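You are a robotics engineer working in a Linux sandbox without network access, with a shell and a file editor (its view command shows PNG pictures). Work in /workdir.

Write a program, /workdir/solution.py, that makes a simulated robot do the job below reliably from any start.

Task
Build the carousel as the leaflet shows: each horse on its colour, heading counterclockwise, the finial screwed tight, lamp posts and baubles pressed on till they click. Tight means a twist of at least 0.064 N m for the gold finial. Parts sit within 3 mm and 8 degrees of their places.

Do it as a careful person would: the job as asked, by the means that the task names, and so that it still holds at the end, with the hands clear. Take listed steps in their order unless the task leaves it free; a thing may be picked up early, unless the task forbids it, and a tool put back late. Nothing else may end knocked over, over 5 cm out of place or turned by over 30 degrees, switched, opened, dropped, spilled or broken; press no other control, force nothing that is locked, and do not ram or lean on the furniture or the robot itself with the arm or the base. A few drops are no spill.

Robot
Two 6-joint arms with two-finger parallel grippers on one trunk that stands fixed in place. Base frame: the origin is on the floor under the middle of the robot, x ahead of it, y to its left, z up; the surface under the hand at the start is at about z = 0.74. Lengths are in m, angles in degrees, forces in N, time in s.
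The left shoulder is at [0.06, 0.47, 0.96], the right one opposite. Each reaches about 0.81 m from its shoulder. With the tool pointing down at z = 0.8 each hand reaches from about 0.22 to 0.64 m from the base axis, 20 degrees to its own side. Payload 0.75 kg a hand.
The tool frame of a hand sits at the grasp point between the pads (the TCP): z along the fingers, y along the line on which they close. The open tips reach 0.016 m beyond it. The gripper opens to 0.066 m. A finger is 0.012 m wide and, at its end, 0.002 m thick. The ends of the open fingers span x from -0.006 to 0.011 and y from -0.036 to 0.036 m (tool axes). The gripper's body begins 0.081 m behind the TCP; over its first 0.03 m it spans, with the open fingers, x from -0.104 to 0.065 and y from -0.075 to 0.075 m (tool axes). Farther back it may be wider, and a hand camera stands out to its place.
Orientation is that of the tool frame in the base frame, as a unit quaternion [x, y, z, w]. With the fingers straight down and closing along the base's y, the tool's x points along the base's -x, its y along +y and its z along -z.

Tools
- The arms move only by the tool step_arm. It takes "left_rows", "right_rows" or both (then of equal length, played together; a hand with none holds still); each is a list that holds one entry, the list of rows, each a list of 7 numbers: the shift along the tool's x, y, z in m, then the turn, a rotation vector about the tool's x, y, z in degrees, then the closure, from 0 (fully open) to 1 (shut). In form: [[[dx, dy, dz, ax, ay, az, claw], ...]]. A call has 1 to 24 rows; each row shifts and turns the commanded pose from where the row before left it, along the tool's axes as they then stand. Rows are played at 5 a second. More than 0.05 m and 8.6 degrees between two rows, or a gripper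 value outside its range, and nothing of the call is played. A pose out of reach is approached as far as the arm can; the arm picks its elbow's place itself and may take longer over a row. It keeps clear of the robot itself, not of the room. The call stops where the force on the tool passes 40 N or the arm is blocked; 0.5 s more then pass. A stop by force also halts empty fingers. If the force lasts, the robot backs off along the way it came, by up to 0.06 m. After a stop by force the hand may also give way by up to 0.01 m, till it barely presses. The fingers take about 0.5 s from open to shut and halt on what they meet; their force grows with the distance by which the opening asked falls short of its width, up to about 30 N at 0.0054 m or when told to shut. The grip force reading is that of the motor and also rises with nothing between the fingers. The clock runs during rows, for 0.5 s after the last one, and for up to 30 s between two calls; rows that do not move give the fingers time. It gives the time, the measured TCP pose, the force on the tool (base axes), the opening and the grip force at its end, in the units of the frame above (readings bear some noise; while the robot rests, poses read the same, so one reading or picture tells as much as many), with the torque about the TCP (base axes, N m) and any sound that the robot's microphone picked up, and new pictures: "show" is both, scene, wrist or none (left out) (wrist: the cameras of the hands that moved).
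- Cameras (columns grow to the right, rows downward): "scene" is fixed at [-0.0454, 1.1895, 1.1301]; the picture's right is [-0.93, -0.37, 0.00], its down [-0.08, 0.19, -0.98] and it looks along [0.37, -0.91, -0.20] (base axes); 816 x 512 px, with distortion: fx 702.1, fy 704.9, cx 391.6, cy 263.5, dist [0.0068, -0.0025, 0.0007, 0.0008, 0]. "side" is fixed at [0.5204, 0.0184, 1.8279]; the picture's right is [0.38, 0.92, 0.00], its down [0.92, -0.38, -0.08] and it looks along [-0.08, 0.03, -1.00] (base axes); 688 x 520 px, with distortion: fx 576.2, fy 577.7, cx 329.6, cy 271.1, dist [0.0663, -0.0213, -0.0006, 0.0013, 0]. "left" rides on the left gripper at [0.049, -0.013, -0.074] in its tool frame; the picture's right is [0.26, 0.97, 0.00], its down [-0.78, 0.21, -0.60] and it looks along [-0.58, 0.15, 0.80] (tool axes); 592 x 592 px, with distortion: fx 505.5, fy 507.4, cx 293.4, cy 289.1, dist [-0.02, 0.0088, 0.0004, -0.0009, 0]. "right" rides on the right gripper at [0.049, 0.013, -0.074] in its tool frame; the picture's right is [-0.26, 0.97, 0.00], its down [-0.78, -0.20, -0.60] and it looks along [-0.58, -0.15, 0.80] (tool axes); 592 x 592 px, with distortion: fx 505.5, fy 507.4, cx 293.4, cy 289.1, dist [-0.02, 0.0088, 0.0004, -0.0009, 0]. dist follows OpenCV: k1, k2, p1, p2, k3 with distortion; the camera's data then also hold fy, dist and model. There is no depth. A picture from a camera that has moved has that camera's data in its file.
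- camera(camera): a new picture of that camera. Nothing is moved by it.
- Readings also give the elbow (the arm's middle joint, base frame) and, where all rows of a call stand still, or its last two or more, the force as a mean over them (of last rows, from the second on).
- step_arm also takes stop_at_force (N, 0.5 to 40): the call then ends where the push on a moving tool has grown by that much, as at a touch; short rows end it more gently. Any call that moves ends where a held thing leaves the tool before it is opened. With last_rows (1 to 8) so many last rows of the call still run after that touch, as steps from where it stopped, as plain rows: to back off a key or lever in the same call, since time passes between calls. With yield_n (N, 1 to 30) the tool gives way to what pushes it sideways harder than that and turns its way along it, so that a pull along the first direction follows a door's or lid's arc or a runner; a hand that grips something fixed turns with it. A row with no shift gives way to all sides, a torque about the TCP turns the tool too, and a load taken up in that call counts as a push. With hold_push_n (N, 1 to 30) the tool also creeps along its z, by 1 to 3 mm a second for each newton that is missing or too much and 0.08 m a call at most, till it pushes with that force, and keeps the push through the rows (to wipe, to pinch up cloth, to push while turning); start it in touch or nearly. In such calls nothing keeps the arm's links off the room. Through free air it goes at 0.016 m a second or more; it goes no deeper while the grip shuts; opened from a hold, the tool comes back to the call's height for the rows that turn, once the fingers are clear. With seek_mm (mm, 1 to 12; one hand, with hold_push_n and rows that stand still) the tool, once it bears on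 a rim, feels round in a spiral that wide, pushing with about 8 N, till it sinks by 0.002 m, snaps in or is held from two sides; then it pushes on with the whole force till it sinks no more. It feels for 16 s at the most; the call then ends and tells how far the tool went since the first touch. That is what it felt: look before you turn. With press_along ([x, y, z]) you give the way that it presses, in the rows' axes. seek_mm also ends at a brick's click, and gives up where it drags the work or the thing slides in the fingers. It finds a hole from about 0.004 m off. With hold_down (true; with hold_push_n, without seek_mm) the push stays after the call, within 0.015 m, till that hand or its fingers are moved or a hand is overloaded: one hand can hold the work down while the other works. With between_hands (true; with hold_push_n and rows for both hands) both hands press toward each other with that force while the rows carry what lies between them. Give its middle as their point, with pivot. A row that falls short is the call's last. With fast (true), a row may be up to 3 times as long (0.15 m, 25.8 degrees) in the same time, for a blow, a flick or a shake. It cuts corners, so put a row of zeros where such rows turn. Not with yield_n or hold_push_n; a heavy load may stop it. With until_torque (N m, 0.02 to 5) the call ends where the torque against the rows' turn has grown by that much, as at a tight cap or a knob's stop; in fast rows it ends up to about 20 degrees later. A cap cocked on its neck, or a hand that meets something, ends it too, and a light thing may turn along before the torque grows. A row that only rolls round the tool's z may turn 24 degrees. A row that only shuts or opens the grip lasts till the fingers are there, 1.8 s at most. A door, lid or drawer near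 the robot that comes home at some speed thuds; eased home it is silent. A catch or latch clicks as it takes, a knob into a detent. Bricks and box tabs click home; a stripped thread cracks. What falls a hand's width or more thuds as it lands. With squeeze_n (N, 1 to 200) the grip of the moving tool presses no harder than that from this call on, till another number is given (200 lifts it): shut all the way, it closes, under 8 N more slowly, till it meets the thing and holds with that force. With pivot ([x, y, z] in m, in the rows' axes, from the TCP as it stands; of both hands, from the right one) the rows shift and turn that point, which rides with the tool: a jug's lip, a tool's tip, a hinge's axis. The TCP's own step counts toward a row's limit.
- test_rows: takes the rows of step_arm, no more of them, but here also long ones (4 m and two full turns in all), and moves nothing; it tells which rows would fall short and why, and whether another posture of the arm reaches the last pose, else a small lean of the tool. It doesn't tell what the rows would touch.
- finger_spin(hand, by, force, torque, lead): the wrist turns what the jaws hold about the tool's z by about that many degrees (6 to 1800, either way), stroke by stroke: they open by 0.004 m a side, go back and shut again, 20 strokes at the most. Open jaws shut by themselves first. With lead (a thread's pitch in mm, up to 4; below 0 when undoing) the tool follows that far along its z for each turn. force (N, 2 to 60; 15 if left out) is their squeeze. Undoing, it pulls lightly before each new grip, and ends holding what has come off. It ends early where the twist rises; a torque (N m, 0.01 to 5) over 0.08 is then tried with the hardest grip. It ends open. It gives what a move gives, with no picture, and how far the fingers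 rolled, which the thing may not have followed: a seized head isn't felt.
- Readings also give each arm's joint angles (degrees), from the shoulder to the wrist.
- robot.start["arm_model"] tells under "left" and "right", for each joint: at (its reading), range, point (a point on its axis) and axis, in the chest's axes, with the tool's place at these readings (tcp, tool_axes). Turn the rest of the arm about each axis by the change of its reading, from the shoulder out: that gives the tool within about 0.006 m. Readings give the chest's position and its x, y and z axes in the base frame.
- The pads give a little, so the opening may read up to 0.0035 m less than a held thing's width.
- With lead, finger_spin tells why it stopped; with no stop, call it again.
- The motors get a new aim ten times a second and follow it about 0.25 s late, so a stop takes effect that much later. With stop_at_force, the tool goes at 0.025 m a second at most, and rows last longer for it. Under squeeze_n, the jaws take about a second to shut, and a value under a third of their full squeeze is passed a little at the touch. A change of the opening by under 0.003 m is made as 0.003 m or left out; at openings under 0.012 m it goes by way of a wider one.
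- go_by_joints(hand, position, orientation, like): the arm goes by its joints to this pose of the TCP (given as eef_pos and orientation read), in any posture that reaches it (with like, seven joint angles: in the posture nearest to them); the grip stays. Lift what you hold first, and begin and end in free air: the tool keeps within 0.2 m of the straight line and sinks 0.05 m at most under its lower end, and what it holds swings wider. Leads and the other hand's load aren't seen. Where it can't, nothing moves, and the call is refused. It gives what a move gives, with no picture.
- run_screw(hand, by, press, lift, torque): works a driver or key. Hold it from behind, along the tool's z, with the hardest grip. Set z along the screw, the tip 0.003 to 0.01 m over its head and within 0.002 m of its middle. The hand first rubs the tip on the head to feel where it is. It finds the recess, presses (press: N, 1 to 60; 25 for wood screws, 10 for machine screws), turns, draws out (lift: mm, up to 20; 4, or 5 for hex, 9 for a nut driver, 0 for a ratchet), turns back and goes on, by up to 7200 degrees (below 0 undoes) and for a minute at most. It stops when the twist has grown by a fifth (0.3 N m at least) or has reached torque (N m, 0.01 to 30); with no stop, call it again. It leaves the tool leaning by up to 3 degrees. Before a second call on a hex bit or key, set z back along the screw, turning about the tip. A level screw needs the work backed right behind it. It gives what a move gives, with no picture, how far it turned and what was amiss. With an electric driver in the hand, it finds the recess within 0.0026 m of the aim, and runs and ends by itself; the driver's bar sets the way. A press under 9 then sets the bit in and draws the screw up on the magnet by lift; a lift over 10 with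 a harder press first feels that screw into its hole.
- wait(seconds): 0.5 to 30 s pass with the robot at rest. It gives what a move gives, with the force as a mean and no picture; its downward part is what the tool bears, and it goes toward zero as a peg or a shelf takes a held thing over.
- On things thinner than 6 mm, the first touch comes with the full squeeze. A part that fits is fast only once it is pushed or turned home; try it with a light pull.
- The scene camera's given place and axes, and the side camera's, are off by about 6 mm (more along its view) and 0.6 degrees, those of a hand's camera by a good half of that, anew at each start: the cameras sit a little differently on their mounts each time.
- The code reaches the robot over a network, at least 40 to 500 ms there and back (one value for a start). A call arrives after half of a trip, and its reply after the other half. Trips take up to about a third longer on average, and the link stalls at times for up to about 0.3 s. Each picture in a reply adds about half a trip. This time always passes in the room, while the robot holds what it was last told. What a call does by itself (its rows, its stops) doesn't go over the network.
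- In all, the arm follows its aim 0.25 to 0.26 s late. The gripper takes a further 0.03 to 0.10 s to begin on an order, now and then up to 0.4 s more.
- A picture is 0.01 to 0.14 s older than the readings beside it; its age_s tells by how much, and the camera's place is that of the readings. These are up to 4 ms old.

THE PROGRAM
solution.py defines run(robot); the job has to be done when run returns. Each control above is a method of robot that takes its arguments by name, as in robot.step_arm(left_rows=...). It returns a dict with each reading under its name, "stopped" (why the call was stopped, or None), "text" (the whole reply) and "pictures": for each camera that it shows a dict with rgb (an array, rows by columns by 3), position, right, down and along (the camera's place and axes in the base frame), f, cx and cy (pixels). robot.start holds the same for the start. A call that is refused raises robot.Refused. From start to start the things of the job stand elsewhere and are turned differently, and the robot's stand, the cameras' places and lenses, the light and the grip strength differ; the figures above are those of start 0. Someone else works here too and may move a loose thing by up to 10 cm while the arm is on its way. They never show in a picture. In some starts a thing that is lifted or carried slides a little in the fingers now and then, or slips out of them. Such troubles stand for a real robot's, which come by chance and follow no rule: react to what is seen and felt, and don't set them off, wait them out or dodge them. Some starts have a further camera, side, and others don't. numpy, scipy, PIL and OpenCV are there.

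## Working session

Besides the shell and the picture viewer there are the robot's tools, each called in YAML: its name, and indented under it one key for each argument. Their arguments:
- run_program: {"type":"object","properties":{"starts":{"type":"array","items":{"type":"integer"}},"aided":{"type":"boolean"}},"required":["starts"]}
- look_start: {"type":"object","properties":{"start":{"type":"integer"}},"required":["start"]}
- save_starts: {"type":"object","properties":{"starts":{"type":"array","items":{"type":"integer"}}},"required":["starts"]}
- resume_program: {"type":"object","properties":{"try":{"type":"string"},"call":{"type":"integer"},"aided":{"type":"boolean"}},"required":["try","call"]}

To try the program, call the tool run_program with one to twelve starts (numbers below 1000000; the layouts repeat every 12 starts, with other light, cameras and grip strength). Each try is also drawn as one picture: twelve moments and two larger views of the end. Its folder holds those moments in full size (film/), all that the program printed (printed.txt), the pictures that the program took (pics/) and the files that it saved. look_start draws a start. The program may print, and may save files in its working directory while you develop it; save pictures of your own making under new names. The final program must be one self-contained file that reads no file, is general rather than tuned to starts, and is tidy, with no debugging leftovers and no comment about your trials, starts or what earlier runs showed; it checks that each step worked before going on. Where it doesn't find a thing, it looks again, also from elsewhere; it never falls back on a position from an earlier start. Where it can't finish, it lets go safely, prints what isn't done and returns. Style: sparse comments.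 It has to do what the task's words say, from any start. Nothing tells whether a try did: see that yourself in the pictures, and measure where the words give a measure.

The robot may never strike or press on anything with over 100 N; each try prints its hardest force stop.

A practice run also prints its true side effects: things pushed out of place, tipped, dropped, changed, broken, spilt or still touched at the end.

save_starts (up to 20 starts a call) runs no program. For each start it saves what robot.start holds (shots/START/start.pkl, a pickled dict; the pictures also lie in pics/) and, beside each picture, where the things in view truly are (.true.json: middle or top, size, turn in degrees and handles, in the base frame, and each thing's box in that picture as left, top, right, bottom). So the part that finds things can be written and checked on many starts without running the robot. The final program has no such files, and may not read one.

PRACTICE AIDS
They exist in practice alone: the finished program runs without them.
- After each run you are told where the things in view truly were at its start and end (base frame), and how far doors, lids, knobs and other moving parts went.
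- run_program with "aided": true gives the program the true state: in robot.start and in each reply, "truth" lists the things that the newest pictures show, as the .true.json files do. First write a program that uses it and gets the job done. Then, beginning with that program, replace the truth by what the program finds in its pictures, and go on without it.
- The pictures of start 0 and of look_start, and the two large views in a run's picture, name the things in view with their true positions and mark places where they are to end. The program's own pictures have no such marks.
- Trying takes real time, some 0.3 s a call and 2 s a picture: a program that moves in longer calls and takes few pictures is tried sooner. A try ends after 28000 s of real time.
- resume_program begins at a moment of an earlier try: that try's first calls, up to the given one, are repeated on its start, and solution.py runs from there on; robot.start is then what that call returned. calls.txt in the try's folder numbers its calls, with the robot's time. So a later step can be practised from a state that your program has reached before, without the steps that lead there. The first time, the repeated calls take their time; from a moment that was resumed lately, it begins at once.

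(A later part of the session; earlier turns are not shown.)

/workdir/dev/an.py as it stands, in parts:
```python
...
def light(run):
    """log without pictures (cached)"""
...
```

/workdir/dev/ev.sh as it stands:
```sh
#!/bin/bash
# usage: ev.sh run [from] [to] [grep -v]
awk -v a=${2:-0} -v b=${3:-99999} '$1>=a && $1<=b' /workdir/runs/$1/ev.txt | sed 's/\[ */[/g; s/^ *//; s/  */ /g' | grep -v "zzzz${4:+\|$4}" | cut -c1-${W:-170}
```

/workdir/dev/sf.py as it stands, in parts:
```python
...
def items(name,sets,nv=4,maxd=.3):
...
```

```bash
cd /workdir; cat src/70_bench.py src/64_grips.py
```

```text
# ---------------------------------------------------------------- the bench as the robot knows it

WORK_AREA = (np.abs(SEARCH_AREA[..., :2] - (-0.06, 0)) < (0.27, 0.56)).all(2)
ON_DECK = norm(SEARCH_AREA[..., :2], axis=2) < DECK_RADIUS
SWEEPS = ([(0.13, 0.02), (0.1, 0.17), (0.1, 0.34), (-0.04, 0.42), (-0.19, 0.36), (-0.03, 0.22), (-0.19, 0.15), (-0.17, -0.02)],
          [(0.12, 0.09), (0.12, 0.26), (0.04, 0.46), (-0.13, 0.48), (-0.25, 0.3), (-0.11, 0.28), (-0.1, 0.1), (-0.26, 0.05)])
DECK_IN_PLACE = DECK, np.eye(4)
RESTING_SPREAD = 6, 6, 1.5, 2, 2, 15
BERTH = shift(*combos((-3, 3), (-3, 3)) * MM)


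class Part:
    """One of the things to be fitted; its pose is the last one known."""

    def __init__(self, kind):
        self.kind, self.shape, self.pose, self.state = kind, kind.shape, None, MISSING

    @property
    def middle(self):
        return apply(self.pose, [self.shape.middle])[0]


class Bench:
    """Both arms, the parts and the fixed things around them."""

    def __init__(self, robot):
        self.robot = robot
        self.arms = [Arm(robot, side) for side in ("left", "right")]
        self.parts = [Part(kind) for kind in SEARCH_ORDER for _ in range(4 if kind in (POST, BAUBLE) else 1)]
        self.clutter = np.zeros_like(WORK_AREA)
        self.scenery = np.float32(np.maximum(0.06, TABLE_Z + 1.9 * (FLOOR_PLAN[..., 0] - 0.15)))

    def those(self, state, *kinds):
        return [part for part in self.parts if part.state == state and (not kinds or part.kind in kinds)]

    def things(self, *without):
        """The (shape, pose) pairs of the deck and of the parts that lie about or are fitted."""
        return [DECK_IN_PLACE] + [(p.shape, p.pose) for p in self.those(LOOSE) + self.those(FITTED) if p not in without]

    def around(self, point):
        return [part for part in self.those(LOOSE) if norm(part.middle - point) < part.shape.radius + 5 * MM]

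    def terrain(self, *without):
        """The height map without these parts. Standing horses tip at a touch and get a wider berth."""
        berths = [(horse.shape, offset @ horse.pose) for horse in self.those(LOOSE, *HORSES) + self.those(FITTED, *HORSES)
                  if horse not in without and horse.pose[2, 2] > 0.9 for offset in BERTH]
        return Terrain(self.scenery, self.things(*without) + berths)

    def other(self, arm):
        return self.arms[arm is self.arms[0]]

    def nearer(self, point):
        return min(self.arms, key=lambda arm: norm(arm.base[:2, 3] - point[:2]))

    def surroundings(self, arm):
        other = self.other(arm)
        return Terrain(self.scenery, self.things(), limbs(other) + burden(other))

    def move(self, arm, q):
        """Takes an arm to a posture, round the parts and the other arm."""
        travel(arm, q, self.surroundings(arm))

    def move_to_best(self, arm, postures, costs):
        """Takes an arm to the cheapest of these postures that it can get to; gives its index."""
        for _ in range(min(len(postures), 4)):
            index = costs.argmin()
            try:
                self.move(arm, postures[index])
                return index
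            except NoWay:
                costs = costs + 9 * bell((postures - postures[index]) * JOINT_WEIGHTS, 15 * DEG)
        raise NoWay(f"the {arm.side} camera cannot be brought there")

    def park(self, arm):
        """Takes an arm out of the way, and first the other one if that shuts it in."""
        if np.abs(arm.q - PARKED).max() > 6 * DEG:
            try:
                self.move(arm, PARKED)
            except NoWay:
                self.move(self.other(arm), PARKED)
                self.move(arm, PARKED)

    def open_wide(self, arm):
        """Opens an empty hand, where there is room for that."""
        if arm.claw and not arm.part:
            if not self.terrain().clears(arm.tool()[None], FULL_OPENING, 3 * MM)[0]:
                self.park(arm)
            arm.rest(2, FULL_OPENING)

    def look_at(self, arm, target, distance, sight=DOWN, margin=0.03):
        """Takes a picture of a point, from as near to this line of sight as the arm can."""
        self.park(self.other(arm))
        self.open_wide(arm)
        q, sights, cost = viewpoints(arm, target, distance * np.array([0.85, 1, 1.15]), self.terrain(), margin)
        cost += 6 * (cast(target - 5 * MM * DOWN, -sights, self.things(*self.around(target)))[0] < distance)
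        self.move_to_best(arm, q, cost + 8 * norm(sights - sight, axis=1) ** 2 + 0.2 * norm(q - arm.q, axis=1))
        view = arm.look()
        view.screens += burden(arm)
        return view

    def look_round(self, arm, shots):
        """Pictures for those of the shots (arguments of look_at) that the arm gets to."""
        views = []
        for shot in shots:
            with suppress(NoWay):
                views.append(self.look_at(arm, *shot))
        if not views:
            raise NoWay(f"the {arm.side} camera cannot be brought there")
        return views

    def find_deck(self, arm):
        for target in ((0, 0, 0), (0, 0.15, 0), (0, -0.15, 0), (-0.12, 0, 0), (-0.12, 0.25, 0), (-0.12, -0.25, 0)):
            view = self.look_at(arm, np.array(target), 0.34, margin=0.07)
            guess = spot_deck(view, 0.3, np.arange(0, 360, 10) * DEG)
            sighting = guess is not None and sight_deck(view, guess)
            if sighting:
                arm.stand = inv(guess) @ arm.stand
                arm.calibrate(view.q, *sighting)
                return view
        raise Trouble("the carousel's deck is not to be seen")

    def calibrate(self, arm, count=10):
        """Looks at the deck from postures that differ as much as they can; gives the views."""
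        views = [self.find_deck(arm)]
        terrain, visited = self.terrain(), [arm.q]
        while len(views) < count:
            if len(visited) > 2 * count:
                raise Trouble("the deck is not seen well enough")
            margin = 0.06 if len(views) < 4 else 0.025
            q, sights, cost = viewpoints(arm, np.zeros(3), (0.17, 0.22, 0.28, 0.34), terrain, margin)
            novelty = norm((q[:, None] - visited) * (3, 2, 1.5, 1, 1, 0.8), axis=2).min(1)
            cost = 0.3 * cost + 0.12 * norm(q - arm.q, axis=1) + 9 * (sights[:, 2] > -0.55) - novelty
            visited.append(q[self.move_to_best(arm, q, cost)])
            view = arm.look()
            guess = spot_deck(view, 0.07, np.arange(-8, 9, 4) * DEG)
            sighting = guess is not None and sight_deck(view, guess)
            if sighting:
                arm.calibrate(view.q, *sighting)
                views.append(view)
        for view in views:
            arm.locate(view)
        return views

    def sweep(self, arm, spots):
        """Pictures of this arm's half of the bench."""
        return self.look_round(arm, [(np.array([x, -arm.signs[0] * y, TRAY_Z]), 0.3) for x, y in spots])

    def bareness(self, views):
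        for view in views:
            view.cover([DECK_IN_PLACE])
        return poll(SEARCH_AREA, views, [WOOD, GREY])

    def platform(self):
        """A height map of what the arms stand on."""
        left, right = (arm.base[:3, 3] for arm in self.arms)
        ahead = (FLOOR_PLAN - left[:2]) @ unit(np.cross(left - right, -DOWN))[:2]
        beside = np.minimum(norm(FLOOR_PLAN - left[:2], axis=2), norm(FLOOR_PLAN - right[:2], axis=2))
        return np.select([beside < 0.125, ahead < 0.13], [left[2], left[2] - 0.11], TABLE_Z)

    def map_scenery(self, views):
        """Whatever wide thing hides the table, and is neither deck nor canopy, counts as a steep mound."""
        known = norm(SEARCH_AREA[..., :2], axis=2) < 0.105
        for canopy in self.those(LOOSE, CANOPY):
            known |= norm(SEARCH_AREA[..., :2] - canopy.pose[:2, 3], axis=2) < 0.09
        clutter = cv2.morphologyEx(np.uint8((self.bareness(views) < 0.4) & ~known), cv2.MORPH_OPEN, disc_mask(7))
        clutter |= np.maximum.accumulate(clutter * (SEARCH_AREA[..., 0] > TRAY_HIGH[0]))
        self.clutter = cv2.dilate(clutter, disc_mask(1)) > 0
        wide = cv2.resize(np.uint8(self.clutter), FLOOR_PLAN.shape[1::-1], interpolation=cv2.INTER_NEAREST)
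        mound = 0.01 * wide + 2.2 * CELL * cv2.distanceTransform(wide, cv2.DIST_L2, 3)
        mound = np.minimum(mound, np.where(FLOOR_PLAN[..., 0] > TRAY_HIGH[0], 0.35, 0.11))
        self.scenery = np.float32(np.max([ground(FLOOR_PLAN), TABLE_Z + mound, self.platform()], 0))
        stamp(self.scenery, TRAY, np.eye(4))

    def seek(self, views, kinds=SEARCH_ORDER):
        """Looks in these views for the missing parts, first off the deck and then on it."""
        bare = self.bareness(views)
        busy = (cv2.dilate(np.uint8(bare < 0.5), disc_mask(2)) > 0) & ~self.clutter
        for on_deck, kind in itertools.product((False, True), kinds):
            missing, things = self.those(MISSING, kind), self.things()
            if missing:
                area = ON_DECK if on_deck else WORK_AREA & (bare < 0.3 if kind is CANOPY else busy)
                for view in views:
                    view.cover(things[on_deck:])
                for part, pose in zip(missing, search(kind, views, things, len(missing), area, on_deck)):
                    part.pose, part.state = pose, LOOSE

    def sight(self, part, views, least=0.4):
        """Sets a part's pose right by close views."""
        kind, things = part.kind, self.things(part)
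        for view in views:
            view.cover(not_behind(things, view.pose[:3, 3], apply(part.pose, part.shape.points[:80])))
        near = climb(part.shape, part.pose[None], views)[0][0]
        fits = [refine(kind, start, views, things, anchored(kind, start, RESTING_SPREAD), (12, 7, 4, 3, 2))
                for start in (part.pose, near, *look_alikes(kind, near))]
        pose, quality = best_fit([(fits[0][0], fits[0][1] + 0.04), *fits])
        if quality < least:
            part.state = MISSING
            raise Trouble(f"the {kind.name} is not where it was")
        part.pose = right_way_round(kind, facing(kind.period * (kind not in COLUMNS), part.pose, pose), views)
        part.state = LOOSE

    def review(self, views):
        """Counts those loose parts as missing whose places these views show without them."""
        for part in self.those(LOOSE):
            near = [view for view in views if view.holds(view.project(apply(part.pose, part.shape.points[:20]))).all()]
            for view in near:
                view.cover(self.things(part))
            near = [view for view in near if view.shows(view.project(apply(part.pose, part.shape.points[:40]))).mean() > 0.7]
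            if near and likeness(part.shape, climb(part.shape, part.pose[None], near[:3])[0][:1], near[:3])[0] < 0.15:
                part.state = MISSING

    def survey(self):
        """Calibrates the arms and finds the parts and the things around them."""
        views = []
        for arm in self.arms:
            views += self.calibrate(arm) + self.sweep(arm, SWEEPS[0])
        self.map_bench(views)
        if self.those(MISSING):
            self.map_bench(views + [view for arm in self.arms for view in self.sweep(arm, SWEEPS[1])])

    def map_bench(self, views):
        self.seek(views, [CANOPY])
        self.map_scenery(views)
        self.seek(views)

    def find(self):
        """Looks for the missing parts: about where they were, then all over the bench."""
        views = []
        for part in self.those(MISSING):
            if part.state == MISSING and part.pose is not None:
                spot = np.r_[part.middle[:2], ground(part.middle)]
                near = self.look_round(self.nearer(spot), [(spot, 0.25, unit(DOWN + (x, y, 0)))
                                                           for x, y in ((-0.2, 0), (0.3, 0.6), (0.3, -0.6))])
                self.review(near)
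                with suppress(Trouble):
                    self.sight(part, near, 0.6)
                self.seek(near)
                views += near
        for spots in SWEEPS:
            if self.those(MISSING):
                views += [view for arm in self.arms for view in self.sweep(arm, spots)]
                self.review(views)
                self.seek(views)

# ---------------------------------------------------------------- grips

SLANTS = np.array([0, 15, 25, 33, 40, 47, 54, 62, 75, 90, 105, 120, 135, -15, -25, -33, -40, -47, -54, -62, -75, -90,
                   -105, -120, -135]) * DEG
SLANT_COSTS = np.where(np.abs(SLANTS) > 80 * DEG, np.inf, 0.5 * SLANTS ** 2)
SPIN_STEP = 7.5 * DEG
SPINS = turn(Z, np.arange(48) * SPIN_STEP)
FINGER_ROOM, RELEASE_ROOM, HOVER, LINE_UP = np.array([11, 5, 35, 12]) * MM
HOP_COST = 3.0


def holds(kind, on_its_side=False):
    """For each slant of the fingers against a part's axis, the part's pose in the hand that pinches it.

    At positive slants the camera is above the fingers when the part is upright."""
    sin, cos = np.abs(np.sin(SLANTS)), np.cos(SLANTS)
    depth = kind.width / 2 if kind not in HORSES else 6 * MM if on_its_side else 20 * MM
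    beyond = np.minimum(8 * MM * sin, depth - MM - PAD_HALF * np.abs(cos))
    height = kind.grip_height - PAD_HALF * (1 - sin) * np.sign(cos)
    return shift(*PAD_END) @ turn(Y, np.pi - SLANTS) @ shift(np.sign(SLANTS) * beyond, 0, -height)


def grips(kind, poses):
    """The hand's pose for each pose of a part, slant and spin."""
    return np.reshape([pose @ SPINS @ inv(holds(kind, abs(pose[2, 1]) > 0.5))[:, None] for pose in poses],
                      (-1, len(SLANTS), len(SPINS), 4, 4))


def levelled(kind, pose):
    """A round part's pose, turned about its axis till its y axis is level."""
    return pose if kind.period else pose @ turn(Z, np.arctan2(-pose[2, 1], -pose[2, 0]))


def effort(arm, tools, terrain, opening, rise=HOVER / 2):
    """A cost for working at each of these tool poses, which are reached from above; infinite where it cannot be."""
    shape, tools = tools.shape[:-2], tools.reshape(-1, 4, 4)
    cost = np.where(tools[:, 2, 2] < 0.1, 0, np.inf)
    q = arm.joints(tools)
    cost += arm.cost(q) + 0.3 * arm.cost(arm.joints(raised(tools, rise), q))
    good = np.isfinite(cost)
    good[good] = terrain.clears(tools[good], opening)
    good[good] = terrain.spares(arm, q[good])
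    cost[good] += 1.0 * ~terrain.clears(tools[good], opening, 3 * MM)
    cost[good] += 0.6 * (terrain.headroom(tools[good], BODY_POINTS, 20 * MM) < 5 * MM)
    return np.where(good, cost, np.inf).reshape(shape)


def alike(kind, costs):
    """The least of the costs of spins that give the same grip."""
    return costs.reshape(*costs.shape[:-1], -1, round(kind.period / SPIN_STEP) or 1).min(-2)


def symmetries(kind):
    return SPINS[::round(kind.period / SPIN_STEP) or 1]


def attitudes(azimuths, leans, spins):
    """Turns of the tool in which its fingers close about level."""
    azimuth, lean, spin = combos(azimuths, leans, spins) * DEG
    poses = turn(Z, azimuth) @ turn(Y, np.pi - lean) @ turn(Z, spin)
    return poses[np.abs(poses[:, 2, 1]) < 0.4]


def odd_grips(part, turns, depths):
    """Yields sets of grips with these turns that do for moving a part: tool poses, their opening and their costs."""
    skews = np.arcsin(np.minimum(np.abs(turns[:, :3, 1] @ part.pose[:3, 2]), 1))
    for height, width, least, greatest in part.kind.pinches:
        for most, depth in itertools.product((greatest,) if least else (8 * DEG, greatest), depths):
            chosen = (skews >= least) & (skews <= most)
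            tools = shift(*apply(part.pose, [(0, 0, height)])[0]) @ turns[chosen] @ shift(-PAD_END[0], 0, -depth * MM)
            costs = 2 * np.minimum(skews[chosen], 0.6) + 3 * np.abs(tools[:, 2, 1]) + 0.5 * tools[:, 2, 2] + 0.2 * depth - 1.6
            if len(tools):
                yield tools, width + 8 * MM + 15 * MM * np.sin(most - least), costs


def any_grip(part, arm, terrain):
    """The best of the odd grips: its cost, the tool's pose and the opening."""
    best = np.inf, None, None
    turns = attitudes(range(0, 360, 10), range(0, 60, 5), range(0, 360, 10))
    for tools, opening, costs in odd_grips(part, turns, (10.5, 13)):
        costs = costs + effort(arm, tools, terrain, opening)
        if costs.min() < best[0]:
            best = costs.min(), tools[costs.argmin()], opening
    return best


def efforts(kind, poses, arms, terrain, room, rise=HOVER / 2):
    """The effort for each arm, pose of a part, slant and spin."""
    return np.array([effort(arm, grips(kind, poses), terrain, kind.width + room, rise) for arm in arms])


def best_grip(part, arms, terrain, ahead=0.0, onward=(0.5, 0.5)):
    """The cheapest grip on a part: its cost, the arm, the tool's pose and the opening.

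    `ahead` holds the costs that follow each arm, slant and spin, `onward` those that follow each arm's odd grips."""
    kind, options = part.kind, []
    pose = levelled(kind, part.pose)
    tools = grips(kind, [pose])[0]
    if kind in HORSES:
        forward, _, upward = np.moveaxis(tools[..., :3, 2] @ pose[:3, :3], -1, 0)
        head_in_way = (forward < -0.3) & (upward > -0.2)
        ahead = ahead + np.where(head_in_way, np.inf, 4 * np.maximum(upward + 0.2, 0))
    for room, penalty in ((FINGER_ROOM, 0), (7 * MM, 0.7)):
        costs = efforts(kind, pose[None], arms, terrain, room)[:, 0] + ahead + 6 * np.abs(tools[..., 2, 1]) + penalty
        side, slant, spin = np.unravel_index(costs.argmin(), costs.shape)
        options.append((costs.min(), arms[side], tools[slant, spin], kind.width + room))
    for arm, later in zip(arms, onward):
        if min(option[0] for option in options) > later + 1.5:
            cost, tool, opening = any_grip(part, arm, terrain)
            options.append((cost + later, arm, tool, opening))
    return min(options, key=lambda option: option[0])


def best_pose(arm, poses, terrain, room, extra=0.0, rise=HOVER / 2):
    """Of these poses for the part in the hand and their equals, the cheapest: its cost, index and pose."""
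    if not len(poses):
        return np.inf, None, None
    poses = poses[:, None] @ symmetries(arm.part.kind)
    costs = effort(arm, poses @ inv(arm.hold), terrain, arm.opening + room, rise) + np.reshape(extra, (-1, 1))
    index = np.unravel_index(costs.argmin(), costs.shape)
    return costs[index], index[0], poses[index]


def remote(points, arms):
    """Whether these points lie near the end of the arms' reach or near the nook behind the deck."""
    reach = np.min([norm(points[..., :2] - arm.base[:2, 3], axis=-1) for arm in arms], 0)
    return (reach > 0.61) | (norm(points[..., :2] - KEY_SPOT[:2], axis=-1) < 0.17)


def free_spots(radius, arms, terrain):
    """Places on free, level ground near either arm and between them."""
    heights = terrain.heights
    level = np.abs(heights - ground(FLOOR_PLAN)) + cv2.morphologyEx(heights, cv2.MORPH_GRADIENT, disc_mask(1)) < MM
    level[tuple(cells(TRAY_SOCKETS).T)] = False
    level &= (FLOOR_PLAN[..., 0] > -0.29) & (np.abs(FLOOR_PLAN[..., 1]) < 0.55) & ~remote(FLOOR_PLAN, arms)
    spare = CELL * cv2.distanceTransform(np.uint8(level & (heights < -0.02)), cv2.DIST_L2, 3) - radius
    fair = np.where(spare > 8 * MM, np.minimum(spare, 0.045), -9) - 0.03 * norm(FLOOR_PLAN - (-0.1, 0), axis=2)
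    off = np.array([np.abs(norm(FLOOR_PLAN - arm.base[:2, 3], axis=2) - 0.48) for arm in arms])
    scores = [fair - 0.3 * remoteness for remoteness in (*off, off.max(0))]
    return [FLOOR_PLAN[np.unravel_index(score.argmax(), score.shape)] for score in scores if score.max() > -1]


def resting_places(part, arms, terrain):
    """Poses in which a part can be put down: standing, and lying if it lies now."""
    kind, lying = part.kind, part.pose[2, 2] < 0.8
    attitudes = list(turn(Z, np.arange(0, kind.period or 1e-6, 30 * DEG)))
    if lying and kind is not CANOPY:
        spin = np.arctan2(part.pose[2, 1], -part.pose[2, 0])
        attitudes += list(turn(Z, np.arange(0, 360, 30) * DEG) @ turn(Y, kind.rests[1]) @ turn(Z, spin))
    spots = free_spots(kind.shape.radius if lying or kind is CANOPY else 20 * MM, arms, terrain)
    places = [shift(*spot) @ attitude @ shift(z=-kind.shape.middle[2]) for spot in spots for attitude in attitudes]
    return dropped(kind.shape, np.reshape(places, (-1, 4, 4)))


class Route:
    """The cheapest way to get a part into a grip that serves all the goals, putting it down and taking it anew if need be."""

    def __init__(self, part, goals, arms, terrain):
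        kind = part.kind
        self.places = resting_places(part, arms, terrain)
        rests = alike(kind, efforts(kind, self.places, arms, terrain, FINGER_ROOM))
        ahead = alike(kind, efforts(kind, goals, arms, terrain, RELEASE_ROOM, kind.mouth + LINE_UP)).mean(1)
        ahead = ahead + SLANT_COSTS[:, None]
        wobbly = (self.places[:, 2, 2] > 0.9) * (kind is POST) * 2.0
        for _ in range(3):
            self.worth = (rests + ahead[:, None]).min((0, 2, 3), initial=np.inf) + HOP_COST + wobbly
            ahead = np.minimum(ahead, (rests + self.worth[:, None, None]).min(1, initial=np.inf))
        tilting = np.abs(self.places[:, 2, 2] - part.pose[2, 2])
        onward = (rests.min((2, 3)) + self.worth + 10 * tilting).min(1, initial=np.inf) + 1
        self.cost, self.arm, self.tool, self.opening = best_grip(
            part, arms, terrain, np.tile(ahead, len(SPINS) // ahead.shape[2]), onward)


def longest_stroke(arm, pose, hold, terrain):
    """The longest row of hand poses that turns the finial clockwise where it stands."""
    tools = np.tile(pose @ SPINS[::-1] @ inv(hold), (2, 1, 1))
    costs, q = effort(arm, tools, terrain, FINIAL.width + FINGER_ROOM), arm.joints(tools)
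    best, first = slice(0, 0), 0
    for last in range(len(tools)):
        if costs[last] > 2.5:
            first = last + 1
        elif np.abs(q[last] - q[last - 1]).max() > 20 * DEG:
            first = last
        if best.stop - best.start < last + 1 - first <= 22:
            best = slice(first, last + 1)
    return tools[best]
```

```bash
cd /workdir; grep -n "def finial_shape" -A12 src/20_shapes.py; grep -n "def bauble_shape" -A10 src/20_shapes.py; grep -n "def post_shape" -A10 src/20_shapes.py; cat dev/an.py; cat dev/h.py; ls runs | tail -30
```

```text
105:def finial_shape():
106-    return Shape(lathe([(0, 0), (2.7, 0, HOLE), (11.9, 0, GOLD), (11.9, 12), (4, 16), (7.8, 20), (7.8, 24), (3.9, 29),
107-                        (0.7, 35), (0, 35)]), 2)
108-
109-
110-def barrel_faces(colour):
111-    return lathe([(0, 10), (16.1, 10, colour), (17.05, 11), (17.05, 11.9), (17.2, 11.95, GOLD), (17.2, 15.05),
112-                  (17.05, 15.1, colour), (17.05, 44.9), (17.2, 44.95, GOLD), (17.2, 48.1), (17.05, 48.15, colour),
113-                  (17.05, 49.1), (16.1, 50.1), (0, 50.1)], 32)
114-
115-
116-def key_faces(colour):
117-    """The square tenon of a column, and the lower one's socket."""
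100:def bauble_shape():
101-    return Shape(lathe([(0, 0), (2.2, 0, HOLE), (7, 0, PURPLE), (7, 9), (7.8, 11.3), (8.15, 14), (7.1, 18),
102-                        (4.7, 20.9), (0, 22.6)]), 2)
103-
104-
105-def finial_shape():
106-    return Shape(lathe([(0, 0), (2.7, 0, HOLE), (11.9, 0, GOLD), (11.9, 12), (4, 16), (7.8, 20), (7.8, 24), (3.9, 29),
107-                        (0.7, 35), (0, 35)]), 2)
108-
109-
110-def barrel_faces(colour):
95:def post_shape():
96-    return Shape(lathe([(0, 0), (2.2, 0, HOLE), (6.8, 0, GOLD), (6.8, 8), (2.3, 12), (2.3, 27), (6.5, 29, WHITE),
97-                        (6.5, 40), (6.8, 40.05, GOLD), (6.8, 41.5), (1, 45.7), (0, 46)]), 2)
98-
99-
100-def bauble_shape():
101-    return Shape(lathe([(0, 0), (2.2, 0, HOLE), (7, 0, PURPLE), (7, 9), (7.8, 11.3), (8.15, 14), (7.1, 18),
102-                        (4.7, 20.9), (0, 22.6)]), 2)
103-
104-
105-def finial_shape():
from h import *
import glob,re
class L0(Log):
    def __init__(s): s.start={}
def light(run):
    """log without pictures (cached)"""
    f=f'/workdir/runs/{run}/light.pkl'
    import os
    if not os.path.exists(f):
        out=[]
        with open(f'/workdir/runs/{run}/log.pkl','rb') as g:
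            while True:
                try: l=pickle.load(g)
                except Exception: break
                if l[2]: l[2]['pictures']={k:None for k in l[2].get('pictures') or {}}
                out.append(l)
        pickle.dump(out,open(f,'wb'))
    return pickle.load(open(f,'rb'))
def builder(run,t=0):
    f=[f for f in sorted(glob.glob(f'/workdir/runs/{run}/ck_*')) ]; g=[x for x in f if float(x.split('ck_')[1][:-4])<=t+.5] or f[:1]
    return load_ck(g[-1],L0())
def calls(run,want):
    out={}
    with open(f'/workdir/runs/{run}/log.pkl','rb') as f:
        for n in range(max(want)+1):
            l=pickle.load(f)
            if n in want: out[n]=l
    return out
def views(run,ns,b=None):
    C=calls(run,ns); b=b or builder(run,C[ns[0]][2]['time_s']); V=[]
    for n in ns:
        r=C[n][2]
        for a in b.arms: a.note(r)
        a=[a for a in b.arms if a.side in r['pictures']][0]; a.rest=lambda **k:None; v=a.look(); v.truth=[dict(t,c=np.array(t['centre'])-b.O) for t in r.get('truth') or []]; V.append(v)
    return b,V
def show(ims,cols=4):
    import os
    cols=min(cols,len(ims))
    while len(ims)%cols: ims.append(ims[0]*0)
    if os.path.exists('/workdir/v/m.png'): os.remove('/workdir/v/m.png')
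    cv2.imwrite('/workdir/v/m.png',np.vstack([np.hstack(ims[i:i+cols]) for i in range(0,len(ims),cols)]))
"""full dev runs with traces (out.txt: every call; ev.txt: events) and checkpoints ck_<time>.pkl"""
from x import *
import lib, traceback, resource, io
SHARED={f'k{i}':k for i,k in enumerate(SEARCH_ORDER)}; SHARED.update({f's{i}':k.shape for i,k in enumerate(SEARCH_ORDER)})
class Stop(BaseException): pass
class P(pickle.Pickler):
    def persistent_id(s,o):
        if isinstance(o,Log): return 'robot'
        if isinstance(o,(Kind,Shape)): return next((n for n,v in SHARED.items() if v is o),None)
        if isinstance(o,dict) and 'time_s' in o: return 'reply'
def save_ck(b,tag):
    t=now(b)
    with open('ck_%06.1f.pkl'%t,'wb') as f: P(f).dump((b,RANDOM.bit_generator.state))
    return t
def load_ck(path,robot):
    class U(pickle.Unpickler):
        def persistent_load(s,n): return robot if n=='robot' else robot.start if n=='reply' else SHARED[n]
    b,st_=U(open(path,'rb')).load(); RANDOM.bit_generator.state=st_
    for a in b.arms: a.__dict__.setdefault('mishaps',[])
    b.scenery=np.float32(np.maximum(b.scenery,b.platform())); return b
def now(b): return max(a.reply['time_s'] for a in b.arms)
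def mm(p): return '(%s)'%','.join('%.1f'%v for v in np.ravel(p)/MM)
def short(k): return k.name.replace('lamp ','').replace(' column','').replace(' horse','H')
TRUE={}
NAME={k:n for n,k in KINDS.items()}
def tru(b,part,pose=None):
    """error of the believed pose against the latest truth"""
    pose=part.pose if pose is None else pose
    if pose is None or b.O is None: return ''
    c=apply(pose,[mid(NAME[part.kind])])[0]; T=[t for t in TRUE.get('last',[]) if t['name']==NAME[part.kind]]
    if not T: return ' [no truth]'
    t=min(T,key=lambda t:norm(np.array(t['centre'])-b.O-c)); e=np.array(t['centre'])-b.O-c
    return ' [true-%s tilt%d yaw%d vs tilt%d yaw%d]'%(mm(e),t['tilt'],t['yaw'],np.arccos(np.clip(pose[2,2],-1,1))/DEG,np.arctan2(pose[1,0],pose[0,0])/DEG)
def instrument(b,cap,wall,until):
    EV=open('ev.txt','w',buffering=1); t0=time.time(); C=type(b); depth=[0]; b_troubles=[0]
    def ev(s): line='%4d t%.0f %s%s'%(b.robot.n,now(b),' '*depth[0],s); EV.write(line+'\n'); print('#',s)
    lib.ev=ev
    hook(b); note=Arm.note
    def n3(arm,reply):
        note(arm,reply)
        if reply.get('truth') and reply.get('pictures'): TRUE['last']=reply['truth']
        if reply.get('heard'): ev('HEARD %s'%reply['heard'])
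        if 'out of reach' in reply['text']: ev('REACH %s %s'%(callers(),reply['text'].split('out of reach')[1][38:130].split('\n')[0]))
        if reply['stopped']: ev('STOPPED %s %s'%(callers(),reply['stopped']))
        if time.time()-t0>wall: raise Stop('wall time')
    Arm.note=n3
    def wrap_(name,before=None,after=None,cls=C):
        f=getattr(cls,name)
        def g(s,*a,**k):
            if before: ev(name+' '+before(s,*a,**k)); depth[0]+=1
            try: r=f(s,*a,**k)
            finally: depth[0]-=bool(before)
            if after: ev(name+' -> '+after(r,s,*a,**k))
            return r
        setattr(cls,name,g)
    def stepping(s,kind,*a):
        if until is not None and s.done>=until: raise Stop('until')
        return '%d %s ck=%.1f cpu%.0f wall%.0f mem%d'%(s.done,short(kind),save_ck(s,'step'),time.process_time(),time.time()-t0,resource.getrusage(0).ru_maxrss/1024)
    def listing(s): return ' '.join('%s%s'%(short(p.kind),'?' if p.state==MISSING else '(%d,%d,t%d)'%(*p.middle[:2]/MM,np.arccos(np.clip(p.pose[2,2],-1,1))/DEG)) for p in s.parts if p.state in(LOOSE,MISSING))
    wrap_('step',stepping); wrap_('make_way',lambda s:'ck=%.1f'%save_ck(s,''))
    wrap_('map_bench',None,lambda r,s,v:'%d views cpu%.0f %s'%(len(v),time.process_time(),listing(s)))
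    wrap_('find',lambda s:' '.join(short(p.kind) for p in s.those(MISSING)),None)
    wrap_('seek',None,lambda r,s,*a:'missing '+' '.join(short(p.kind) for p in s.those(MISSING)))
    wrap_('grasp',lambda s,arm,p,t,o:'%s %s %s %s op%.0f'%(short(p.kind),mm(p.middle),arm.side[0],desc(t),o/MM))
    wrap_('sight',None,lambda r,s,p,v,*a:mm(p.middle)+tru(s,p))
    wrap_('feel_hold',None,lambda r,s,arm:'op%.1f'%(arm.opening/MM)+tru(s,arm.part,arm.held()))
    wrap_('line_up',None,lambda r,s,arm,seat:desc(arm.tool())+tru(s,arm.part,arm.held()))
    wrap_('peck',None,lambda r,s,arm,g,**k:'%s %s'%(r,mm((arm.held()-g)[:3,3])))
    wrap_('press',None,lambda r,s,arm,p,f,c,*a:'clicks+%d z-floor %.1f F%s'%(s.clicks()-c,(apply(arm.tool(),[p])[0,2]-f)/MM,np.round(arm.wrench[:3])))
    wrap_('sink',None,lambda r,s,arm,g:'%s %s'%(r,mm((arm.held()-g)[:3,3])))
    wrap_('inspect',None,lambda r,s,p,seat:'%s %s'%(mm(r[:3]),np.round(r[3:]/DEG,1))+tru(s,p))
    wrap_('wind',lambda s,arm,f,h,t:'%s n%d %s'%(arm.side,len(t),desc(t[0])),lambda r,s,arm,f,h,t:'z%.1f'%(f.pose[2,3]/MM))
    def stroke(r,s,arm,t):
        w=sys._getframe(2).f_locals; return 'left%.1f M%.2f free%.2f op%.1f'%(w['left']/MM,r,np.percentile(w['free'] or [0],70),arm.opening/MM)
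    wrap_('resistance',None,stroke)
    wrap_('put_down',lambda s,arm,pose,*a:'%s tilt%d %s'%(mm(pose[:3,3]),np.arccos(np.clip(pose[2,2],-1,1))/DEG,a))
    for n in('rake','open_up','move_aside','thumb','examine'): wrap_(n,lambda s,p:short(p.kind)+mm(p.middle))
    wrap_('set_aside',lambda s,arm:arm.side); wrap_('recover',lambda s:''); wrap_('withdraw',lambda s:'')
    wrap_('calibrate',None,lambda r,s,arm,*a:'%s n%d err%s'%(arm.side,len(r),np.round(arm.errors[:6]/DEG,1)))
    init=Trouble.__init__
    def ti(s,*a):
        init(s,*a); names=[f.name for f in traceback.extract_stack() if '/src/' in f.filename]
        ev('TROUBLE %s @ %s'%(a[0],' '.join(names[-6:])))
    Trouble.__init__=ti
    rec=C.recover
    def rec2(s):
        b_troubles[0]+=1
        if b_troubles[0]>cap: raise Stop('too many troubles')
        return rec(s)
    C.recover=rec2
    return ev
def origin(robot):
    import os
    return np.array([.525,Y0.get(int(os.getcwd().split('start')[-1])%12,0),.79])
def go(robot,cap=8,wall=7000,until=None,ck=None,job=None):
    out=sys.stdout; sys.stdout=open('out.txt','w',buffering=1); log=Log(robot)
    if ck:
        b=load_ck('/workdir/runs/'+ck,log); b.survey=lambda:None
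    else: b=Builder(log); b.O=origin(robot)
    ev=instrument(b,cap,wall,until); res='ok'
    try:
        if job: job(b)
        elif ck:
            del b.survey
            if not b.done: b.persist(b.make_way)
            for step in STEPS[b.done:]: b.persist(b.step,*step); b.done+=1
        else: b.build()
        if not job: b.withdraw()
    except (Stop,Trouble) as e: res='END %s'%e
    except Exception: res='EXC '+traceback.format_exc()[-700:]
    ev(res+' cpu%.0f'%time.process_time()); print('done',b.done,'t%.0f'%now(b),res[-200:],file=out)
029_start48
029_start50
029_start52
029_start55
030_start100
030_start101
031_start108
031_start109
031_start110
031_start111
031_start112
031_start113
031_start114
031_start115
031_start116
031_start117
031_start118
031_start119
032_start120
032_start121
032_start122
032_start123
032_start124
032_start125
032_start126
032_start127
032_start128
032_start129
032_start130
032_start131
```

```bash
cd /workdir; for d in runs/032_*; do echo "== $d $(tail -1 $d/ev.txt | cut -c1-80)"; grep -h TROUBLE $d/ev.txt | cut -c1-130 | head -14; done
```

```text
== runs/032_start120 1293 t2213 ok cpu205
 264 t508     TROUBLE the lamp post is not where it was @ persist make_way open_up rake find sight
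 390 t720   TROUBLE the lamp post is not where it was @ persist step set_in fetch grasp sight
 399 t731  TROUBLE the lamp post is not where it was @ build persist find sight
 474 t855   TROUBLE the right hand falls short @ persist step set_in fetch grasp confirm
 487 t879   TROUBLE the lamp post slipped out of the hand @ move travel cross swing_far swing take_stock
 495 t890  TROUBLE the lamp post is not where it was @ build persist find sight
 504 t907   TROUBLE the lamp post is not where it was @ persist step set_in fetch grasp sight
 512 t918  TROUBLE the lamp post is not where it was @ build persist find sight
== runs/032_start121 1256 t2253 ok cpu201
 117 t246     TROUBLE the right hand falls short @ make_way open_up rake fetch grasp confirm
 292 t574   TROUBLE the lamp post is not where it was @ persist step set_in fetch grasp sight
 299 t585  TROUBLE the lamp post is not where it was @ build persist find sight
 322 t625   TROUBLE the lamp post is not where it was @ persist step set_in fetch grasp sight
 329 t636  TROUBLE the lamp post is not where it was @ build persist find sight
 411 t773    TROUBLE the lamp post is not where it was @ step set_in fetch set_aside find sight
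 606 t1109  TROUBLE the white horse does not sit well @ build persist step
 644 t1178   TROUBLE the teal horse is not where it was @ persist step set_in fetch grasp sight
 651 t1188  TROUBLE the teal horse is not where it was @ build persist find sight
1126 t2029   TROUBLE the bauble is not where it was @ persist step set_in fetch grasp sight
1133 t2038  TROUBLE the bauble is not where it was @ build persist find sight
== runs/032_start122  477 t873 END too many troubles cpu94
 212 t413   TROUBLE the lamp post slipped out of the hand @ set_in fetch grasp lift play take_stock
 273 t517   TROUBLE the lamp post is not where it was @ persist step set_in fetch grasp sight
 280 t527  TROUBLE the lamp post is not where it was @ build persist find sight
 393 t723  TROUBLE the right arm was stopped @ persist step set_in press play take_stock
 395 t726    TROUBLE the right arm was stopped @ hover move travel glide play take_stock
 398 t730    TROUBLE the right arm was stopped @ move travel cross swing_far swing take_stock
 400 t733    TROUBLE the lamp post slipped out of the hand @ move travel cross swing_far swing take_stock
 409 t747  TROUBLE the lamp post is not where it was @ build persist find sight
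 413 t755   TROUBLE the lamp post is not where it was @ persist step set_in fetch grasp sight
 420 t766  TROUBLE the lamp post is not where it was @ build persist find sight
 422 t772   TROUBLE the lamp post is not where it was @ persist step set_in fetch grasp sight
 429 t784  TROUBLE the lamp post is not where it was @ build persist find sight
 432 t792   TROUBLE the lamp post is not where it was @ persist step set_in fetch grasp sight
 439 t801  TROUBLE the lamp post is not where it was @ build persist find sight
== runs/032_start123 1176 t2026 ok cpu161
 332 t620   TROUBLE the left hand falls short @ persist step set_in fetch grasp confirm
 584 t1053  TROUBLE the left arm finds no free way @ inspect watch move_to_best move travel cross
 695 t1227  TROUBLE the left arm finds no free way @ inspect watch move_to_best move travel cross
== runs/032_start124 1163 t1815 ok cpu156
1094 t1705   TROUBLE the bauble is not where it was @ persist step set_in fetch grasp sight
1101 t1716  TROUBLE the bauble is not where it was @ build persist find sight
== runs/032_start125 1248 t2312 ok cpu182
  80 t177    TROUBLE the bauble is not where it was @ build persist make_way move_aside grasp sight
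  87 t189  TROUBLE the bauble is not where it was @ build persist find sight
 714 t1389  TROUBLE the canopy slipped out of the hand @ travel cross swing_far swing_far swing take_stock
 722 t1402  TROUBLE the canopy is not where it was @ build persist find sight
== runs/032_start126 1135 t1796 ok cpu172
  82 t158    TROUBLE the right hand falls short @ build persist make_way move_aside grasp confirm
 127 t249     TROUBLE the teal horse is not where it was @ make_way open_up rake fetch grasp sight
== runs/032_start127  971 t1899 ok cpu137
  97 t222   TROUBLE the lamp post is not where it was @ persist step set_in fetch grasp sight
 104 t235  TROUBLE the lamp post is not where it was @ build persist find sight
== runs/032_start128 1334 t2093 ok cpu195
 165 t294     TROUBLE the teal horse is not where it was @ make_way open_up rake fetch grasp sight
 173 t304  TROUBLE the teal horse is not where it was @ build persist find sight
 524 t886   TROUBLE the teal horse is not where it was @ persist step set_in fetch grasp sight
 532 t897  TROUBLE the teal horse is not where it was @ build persist find sight
1168 t1841  TROUBLE the bauble is not in its place @ build persist step inspect
1180 t1858  TROUBLE the bauble is not where it was @ build persist find sight
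== runs/032_start129 1490 t2604 ok cpu199
 722 t1293   TROUBLE the finial is not where it was @ persist step set_in fetch grasp sight
 731 t1307  TROUBLE the finial is not where it was @ build persist find sight
 798 t1437  TROUBLE the left hand falls short @ step set_in enter peck poise confirm
 806 t1451    TROUBLE the left hand falls short @ persist recover set_aside put_down poise confirm
 811 t1462    TROUBLE the finial slipped out of the hand @ set_aside put_down poise land play take_stock
 819 t1473  TROUBLE the finial is not where it was @ build persist find sight
 838 t1508  TROUBLE the left hand falls short @ step set_in enter peck poise confirm
 844 t1519    TROUBLE the left hand falls short @ persist recover set_aside put_down poise confirm
 876 t1572  TROUBLE the finial does not sit well in the hand @ build persist step set_in enter line_up
 894 t1604    TROUBLE the finial is not where it was @ build persist recover set_aside find sight
 941 t1702  TROUBLE the finial does not sit well in the hand @ build persist step set_in enter line_up
== runs/032_start130 1243 t2395 ok cpu189
 136 t296     TROUBLE the lamp post is not where it was @ persist make_way open_up move_aside grasp sight
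 143 t308  TROUBLE the lamp post is not where it was @ build persist find sight
== runs/032_start131 1066 t1904 ok cpu163
 612 t1128   TROUBLE the canopy is not where it was @ persist step set_in fetch grasp sight
```

```bash
cd /workdir/dev; cat > t90.py <<'E'
from an import *
import collections
H=collections.defaultdict(collections.Counter)
for d in sorted(glob.glob('/workdir/runs/03[12]_*')+glob.glob('/workdir/runs/02[67]_*')):
    run=d.split('/')[-1]
    try: L=light(run)
    except Exception as e: continue
    seen=set()
    for l in L:
        r=l[2]
        if not r or not r.get('pictures'): continue
        for t in r.get('truth') or []:
            if t['centre'][2]<0.772:
                k=(t['name'],round(t['tilt']/2)*2)
                if k not in seen: seen.add(k); H[t['name']][k[1]]+=1
for n in H:
    if any(w in n for w in('finial','bauble','post')): print(n,sorted(H[n].items()))
E
time python3 t90.py
```

```text
lamp post [(0, 2), (66, 8), (72, 4), (76, 4), (88, 2), (90, 48), (92, 16), (112, 13)]
gold finial [(0, 8), (86, 28), (108, 12)]
purple bauble [(0, 28), (82, 1), (84, 48), (86, 44), (88, 1), (90, 1), (136, 1), (138, 1), (140, 4), (180, 1)]
real	0m7.772s
user	0m6.543s
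sys	0m1.351s
```

```bash
cd /workdir; W=190 bash dev/ev.sh 032_start129 715 1010 | head -90
```

```text
717 t1283 inspect -> (-0.2,0.7,0.4) [-0. 0.4 0.1] [true-(1.6,0.5,-0.0) tilt0 yaw93 vs tilt0 yaw2]
717 t1283 step 11 finial ck=1282.7 cpu128 wall1682 mem486
717 t1283 grasp finial (-118.8,78.5,-30.3) l az 11 lean 41 roll 1 camunder op35
722 t1293 TROUBLE the finial is not where it was @ persist step set_in fetch grasp sight
722 t1293 recover 
723 t1294 find finial
731 t1307 TROUBLE the finial is not where it was @ build persist find sight
731 t1307 seek -> missing 
731 t1307 step 11 finial ck=1306.7 cpu132 wall1703 mem486
731 t1307 grasp finial (-114.6,87.2,-40.7) l az 13 lean 23 roll 21 camover op31
733 t1313 sight -> (-114.5,87.6,-40.7) [true-(-0.5,0.4,-0.3) tilt108 yaw103 vs tilt108 yaw133]
739 t1323 feel_hold -> op22.4 [true-(-2.5,8.7,-0.7) tilt108 yaw174 vs tilt108 yaw133]
739 t1323 put_down (-44.7,215.4,-26.1) tilt86 ()
746 t1335 grasp finial (-36.0,230.5,-24.9) l az -120 lean 53 roll 0 camunder op35
750 t1341 sight -> (-35.8,222.1,-24.4) [true-(3.8,21.9,-3.6) tilt108 yaw151 vs tilt86 yaw154]
750 t1341 grasp finial (-35.8,222.1,-24.4) l az 75 lean 39 roll 0 camunder op35
753 t1349 sight -> (-36.6,216.2,-25.0) [true-(4.6,27.8,-3.0) tilt108 yaw151 vs tilt86 yaw155]
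753 t1349 grasp finial (-36.6,216.2,-25.0) l az 77 lean 39 roll 0 camunder op35
757 t1354 sight -> (-36.8,215.4,-24.4) [true-(4.8,28.6,-3.6) tilt108 yaw151 vs tilt86 yaw155]
763 t1364 feel_hold -> op21.5 [true-(3.5,22.7,-5.7) tilt107 yaw151 vs tilt81 yaw140]
771 t1379 line_up -> az -75 lean 42 roll 0 camover [true-(-0.4,-4.4,-22.4) tilt168 yaw144 vs tilt10 yaw123]
780 t1396 line_up -> az -54 lean 34 roll -4 camover [true-(0.3,-0.8,-22.7) tilt178 yaw158 vs tilt0 yaw137]
789 t1419 peck -> False (-1.9,-3.8,16.6)
797 t1434 line_up -> az -55 lean 31 roll -3 camover [true-(-0.9,0.4,-22.9) tilt179 yaw158 vs tilt1 yaw136]
798 t1437 TROUBLE the left hand falls short @ step set_in enter peck poise confirm
798 t1437 recover 
800 t1439 set_aside left
800 t1439 put_down (-37.5,233.5,-38.0) tilt0 ()
806 t1451 TROUBLE the left hand falls short @ persist recover set_aside put_down poise confirm
806 t1451 recover 
807 t1452 set_aside left
807 t1452 put_down (-37.5,233.5,-38.0) tilt0 ()
811 t1462 STOPPED land/n3 stopped in row 8 (left hand): the held thing left the tool; the commanded pose is now the measured one
811 t1462 TROUBLE the finial slipped out of the hand @ set_aside put_down poise land play take_stock
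811 t1462 recover 
812 t1463 find finial
819 t1473 TROUBLE the finial is not where it was @ build persist find sight
819 t1473 seek -> missing 
819 t1473 step 11 finial ck=1473.0 cpu148 wall1960 mem486
819 t1473 grasp finial (-29.7,232.2,-22.1) l az 123 lean 24 roll 0 camover op35
822 t1479 sight -> (-30.0,232.2,-22.3) [true-(-12.0,18.8,-6.7) tilt108 yaw-151 vs tilt71 yaw-49]
828 t1490 feel_hold -> op22.4 [true-(-11.3,18.3,-6.1) tilt108 yaw-151 vs tilt71 yaw-50]
837 t1504 line_up -> az -84 lean 48 roll 0 camunder [true-(-0.4,-0.6,-22.7) tilt179 yaw175 vs tilt1 yaw-82]
838 t1508 TROUBLE the left hand falls short @ step set_in enter peck poise confirm
838 t1508 recover 
840 t1510 set_aside left
840 t1510 put_down (-37.5,233.5,-38.0) tilt0 ()
844 t1519 TROUBLE the left hand falls short @ persist recover set_aside put_down poise confirm
844 t1519 recover 
845 t1520 set_aside left
845 t1520 put_down (-37.5,233.5,-38.0) tilt0 ()
855 t1538 find 
855 t1538 step 11 finial ck=1537.6 cpu151 wall2060 mem486
855 t1538 grasp finial (-37.5,233.5,-20.5) l az -105 lean 40 roll 0 camover op35
860 t1546 sight -> (-37.1,229.8,-20.5) [true-(-7.9,-1.8,-8.5) tilt108 yaw-69 vs tilt0 yaw22]
866 t1556 feel_hold -> op22.1 [true-(-1.6,-3.7,-9.2) tilt115 yaw-20 vs tilt19 yaw21]
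876 t1572 TROUBLE the finial does not sit well in the hand @ build persist step set_in enter line_up
876 t1572 recover 
878 t1575 set_aside left
878 t1575 put_down (-213.2,-13.6,-39.8) tilt59 (2,)
886 t1591 find finial
894 t1604 TROUBLE the finial is not where it was @ build persist recover set_aside find sight
894 t1604 seek -> missing 
894 t1604 find 
894 t1604 step 11 finial ck=1603.5 cpu157 wall2139 mem486
894 t1604 grasp finial (-193.9,-32.1,-34.1) r az 100 lean 39 roll 0 camunder op35
897 t1611 sight -> (-193.7,-33.1,-33.1) [true-(-4.3,22.1,-7.9) tilt108 yaw133 vs tilt71 yaw-85]
903 t1621 feel_hold -> op22.4 [true-(-4.4,22.0,-7.5) tilt108 yaw135 vs tilt71 yaw-84]
911 t1637 line_up -> az 59 lean 31 roll 0 camover [true-(-0.2,-0.6,-23.1) tilt178 yaw-108 vs tilt2 yaw58]
920 t1660 peck -> False (0.1,1.0,16.3)
926 t1669 line_up -> az 59 lean 31 roll 0 camover [true-(0.3,-1.3,-23.2) tilt178 yaw-109 vs tilt2 yaw58]
935 t1693 peck -> False (0.3,0.9,5.9)
941 t1702 TROUBLE the finial does not sit well in the hand @ build persist step set_in enter line_up
941 t1702 recover 
943 t1705 set_aside right
943 t1705 put_down (-180.0,-84.5,-50.0) tilt0 ()
953 t1724 find 
953 t1724 step 11 finial ck=1723.6 cpu163 wall2384 mem486
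953 t1724 grasp finial (-180.0,-84.5,-32.5) r az -67 lean 32 roll 0 camunder op35
957 t1730 sight -> (-182.3,-68.9,-37.0) [true-(1.3,-1.1,-4.0) tilt108 yaw-95 vs tilt85 yaw34]
957 t1730 grasp finial (-182.3,-68.9,-37.0) r az -57 lean 38 roll 0 camunder op35
959 t1733 sight -> (-181.7,-69.1,-36.7) [true-(0.7,-0.9,-4.3) tilt108 yaw-95 vs tilt86 yaw30]
965 t1743 feel_hold -> op22.4 [true-(0.5,-1.1,-0.1) tilt109 yaw-94 vs tilt107 yaw19]
974 t1759 line_up -> az 77 lean 67 roll 2 camover [true-(0.1,-0.6,0.4) tilt2 yaw90 vs tilt2 yaw11]
978 t1769 peck -> True (-0.4,0.1,-0.6)
981 t1772 sink -> True (-0.3,0.2,-0.4)
990 t1787 inspect -> (0.4,-0.2,0.1) [-0. -0.2 0. ] [true-(-0.1,-0.5,-0.4) tilt0 yaw90 vs tilt0 yaw12]
998 t1805 wind right n12 az 85 lean 39 roll 0 camunder
1002 t1809 resistance -> left5.8 M0.10 free0.00 op34.7
1008 t1816 resistance -> left5.8 M0.10 free0.10 op34.7
```

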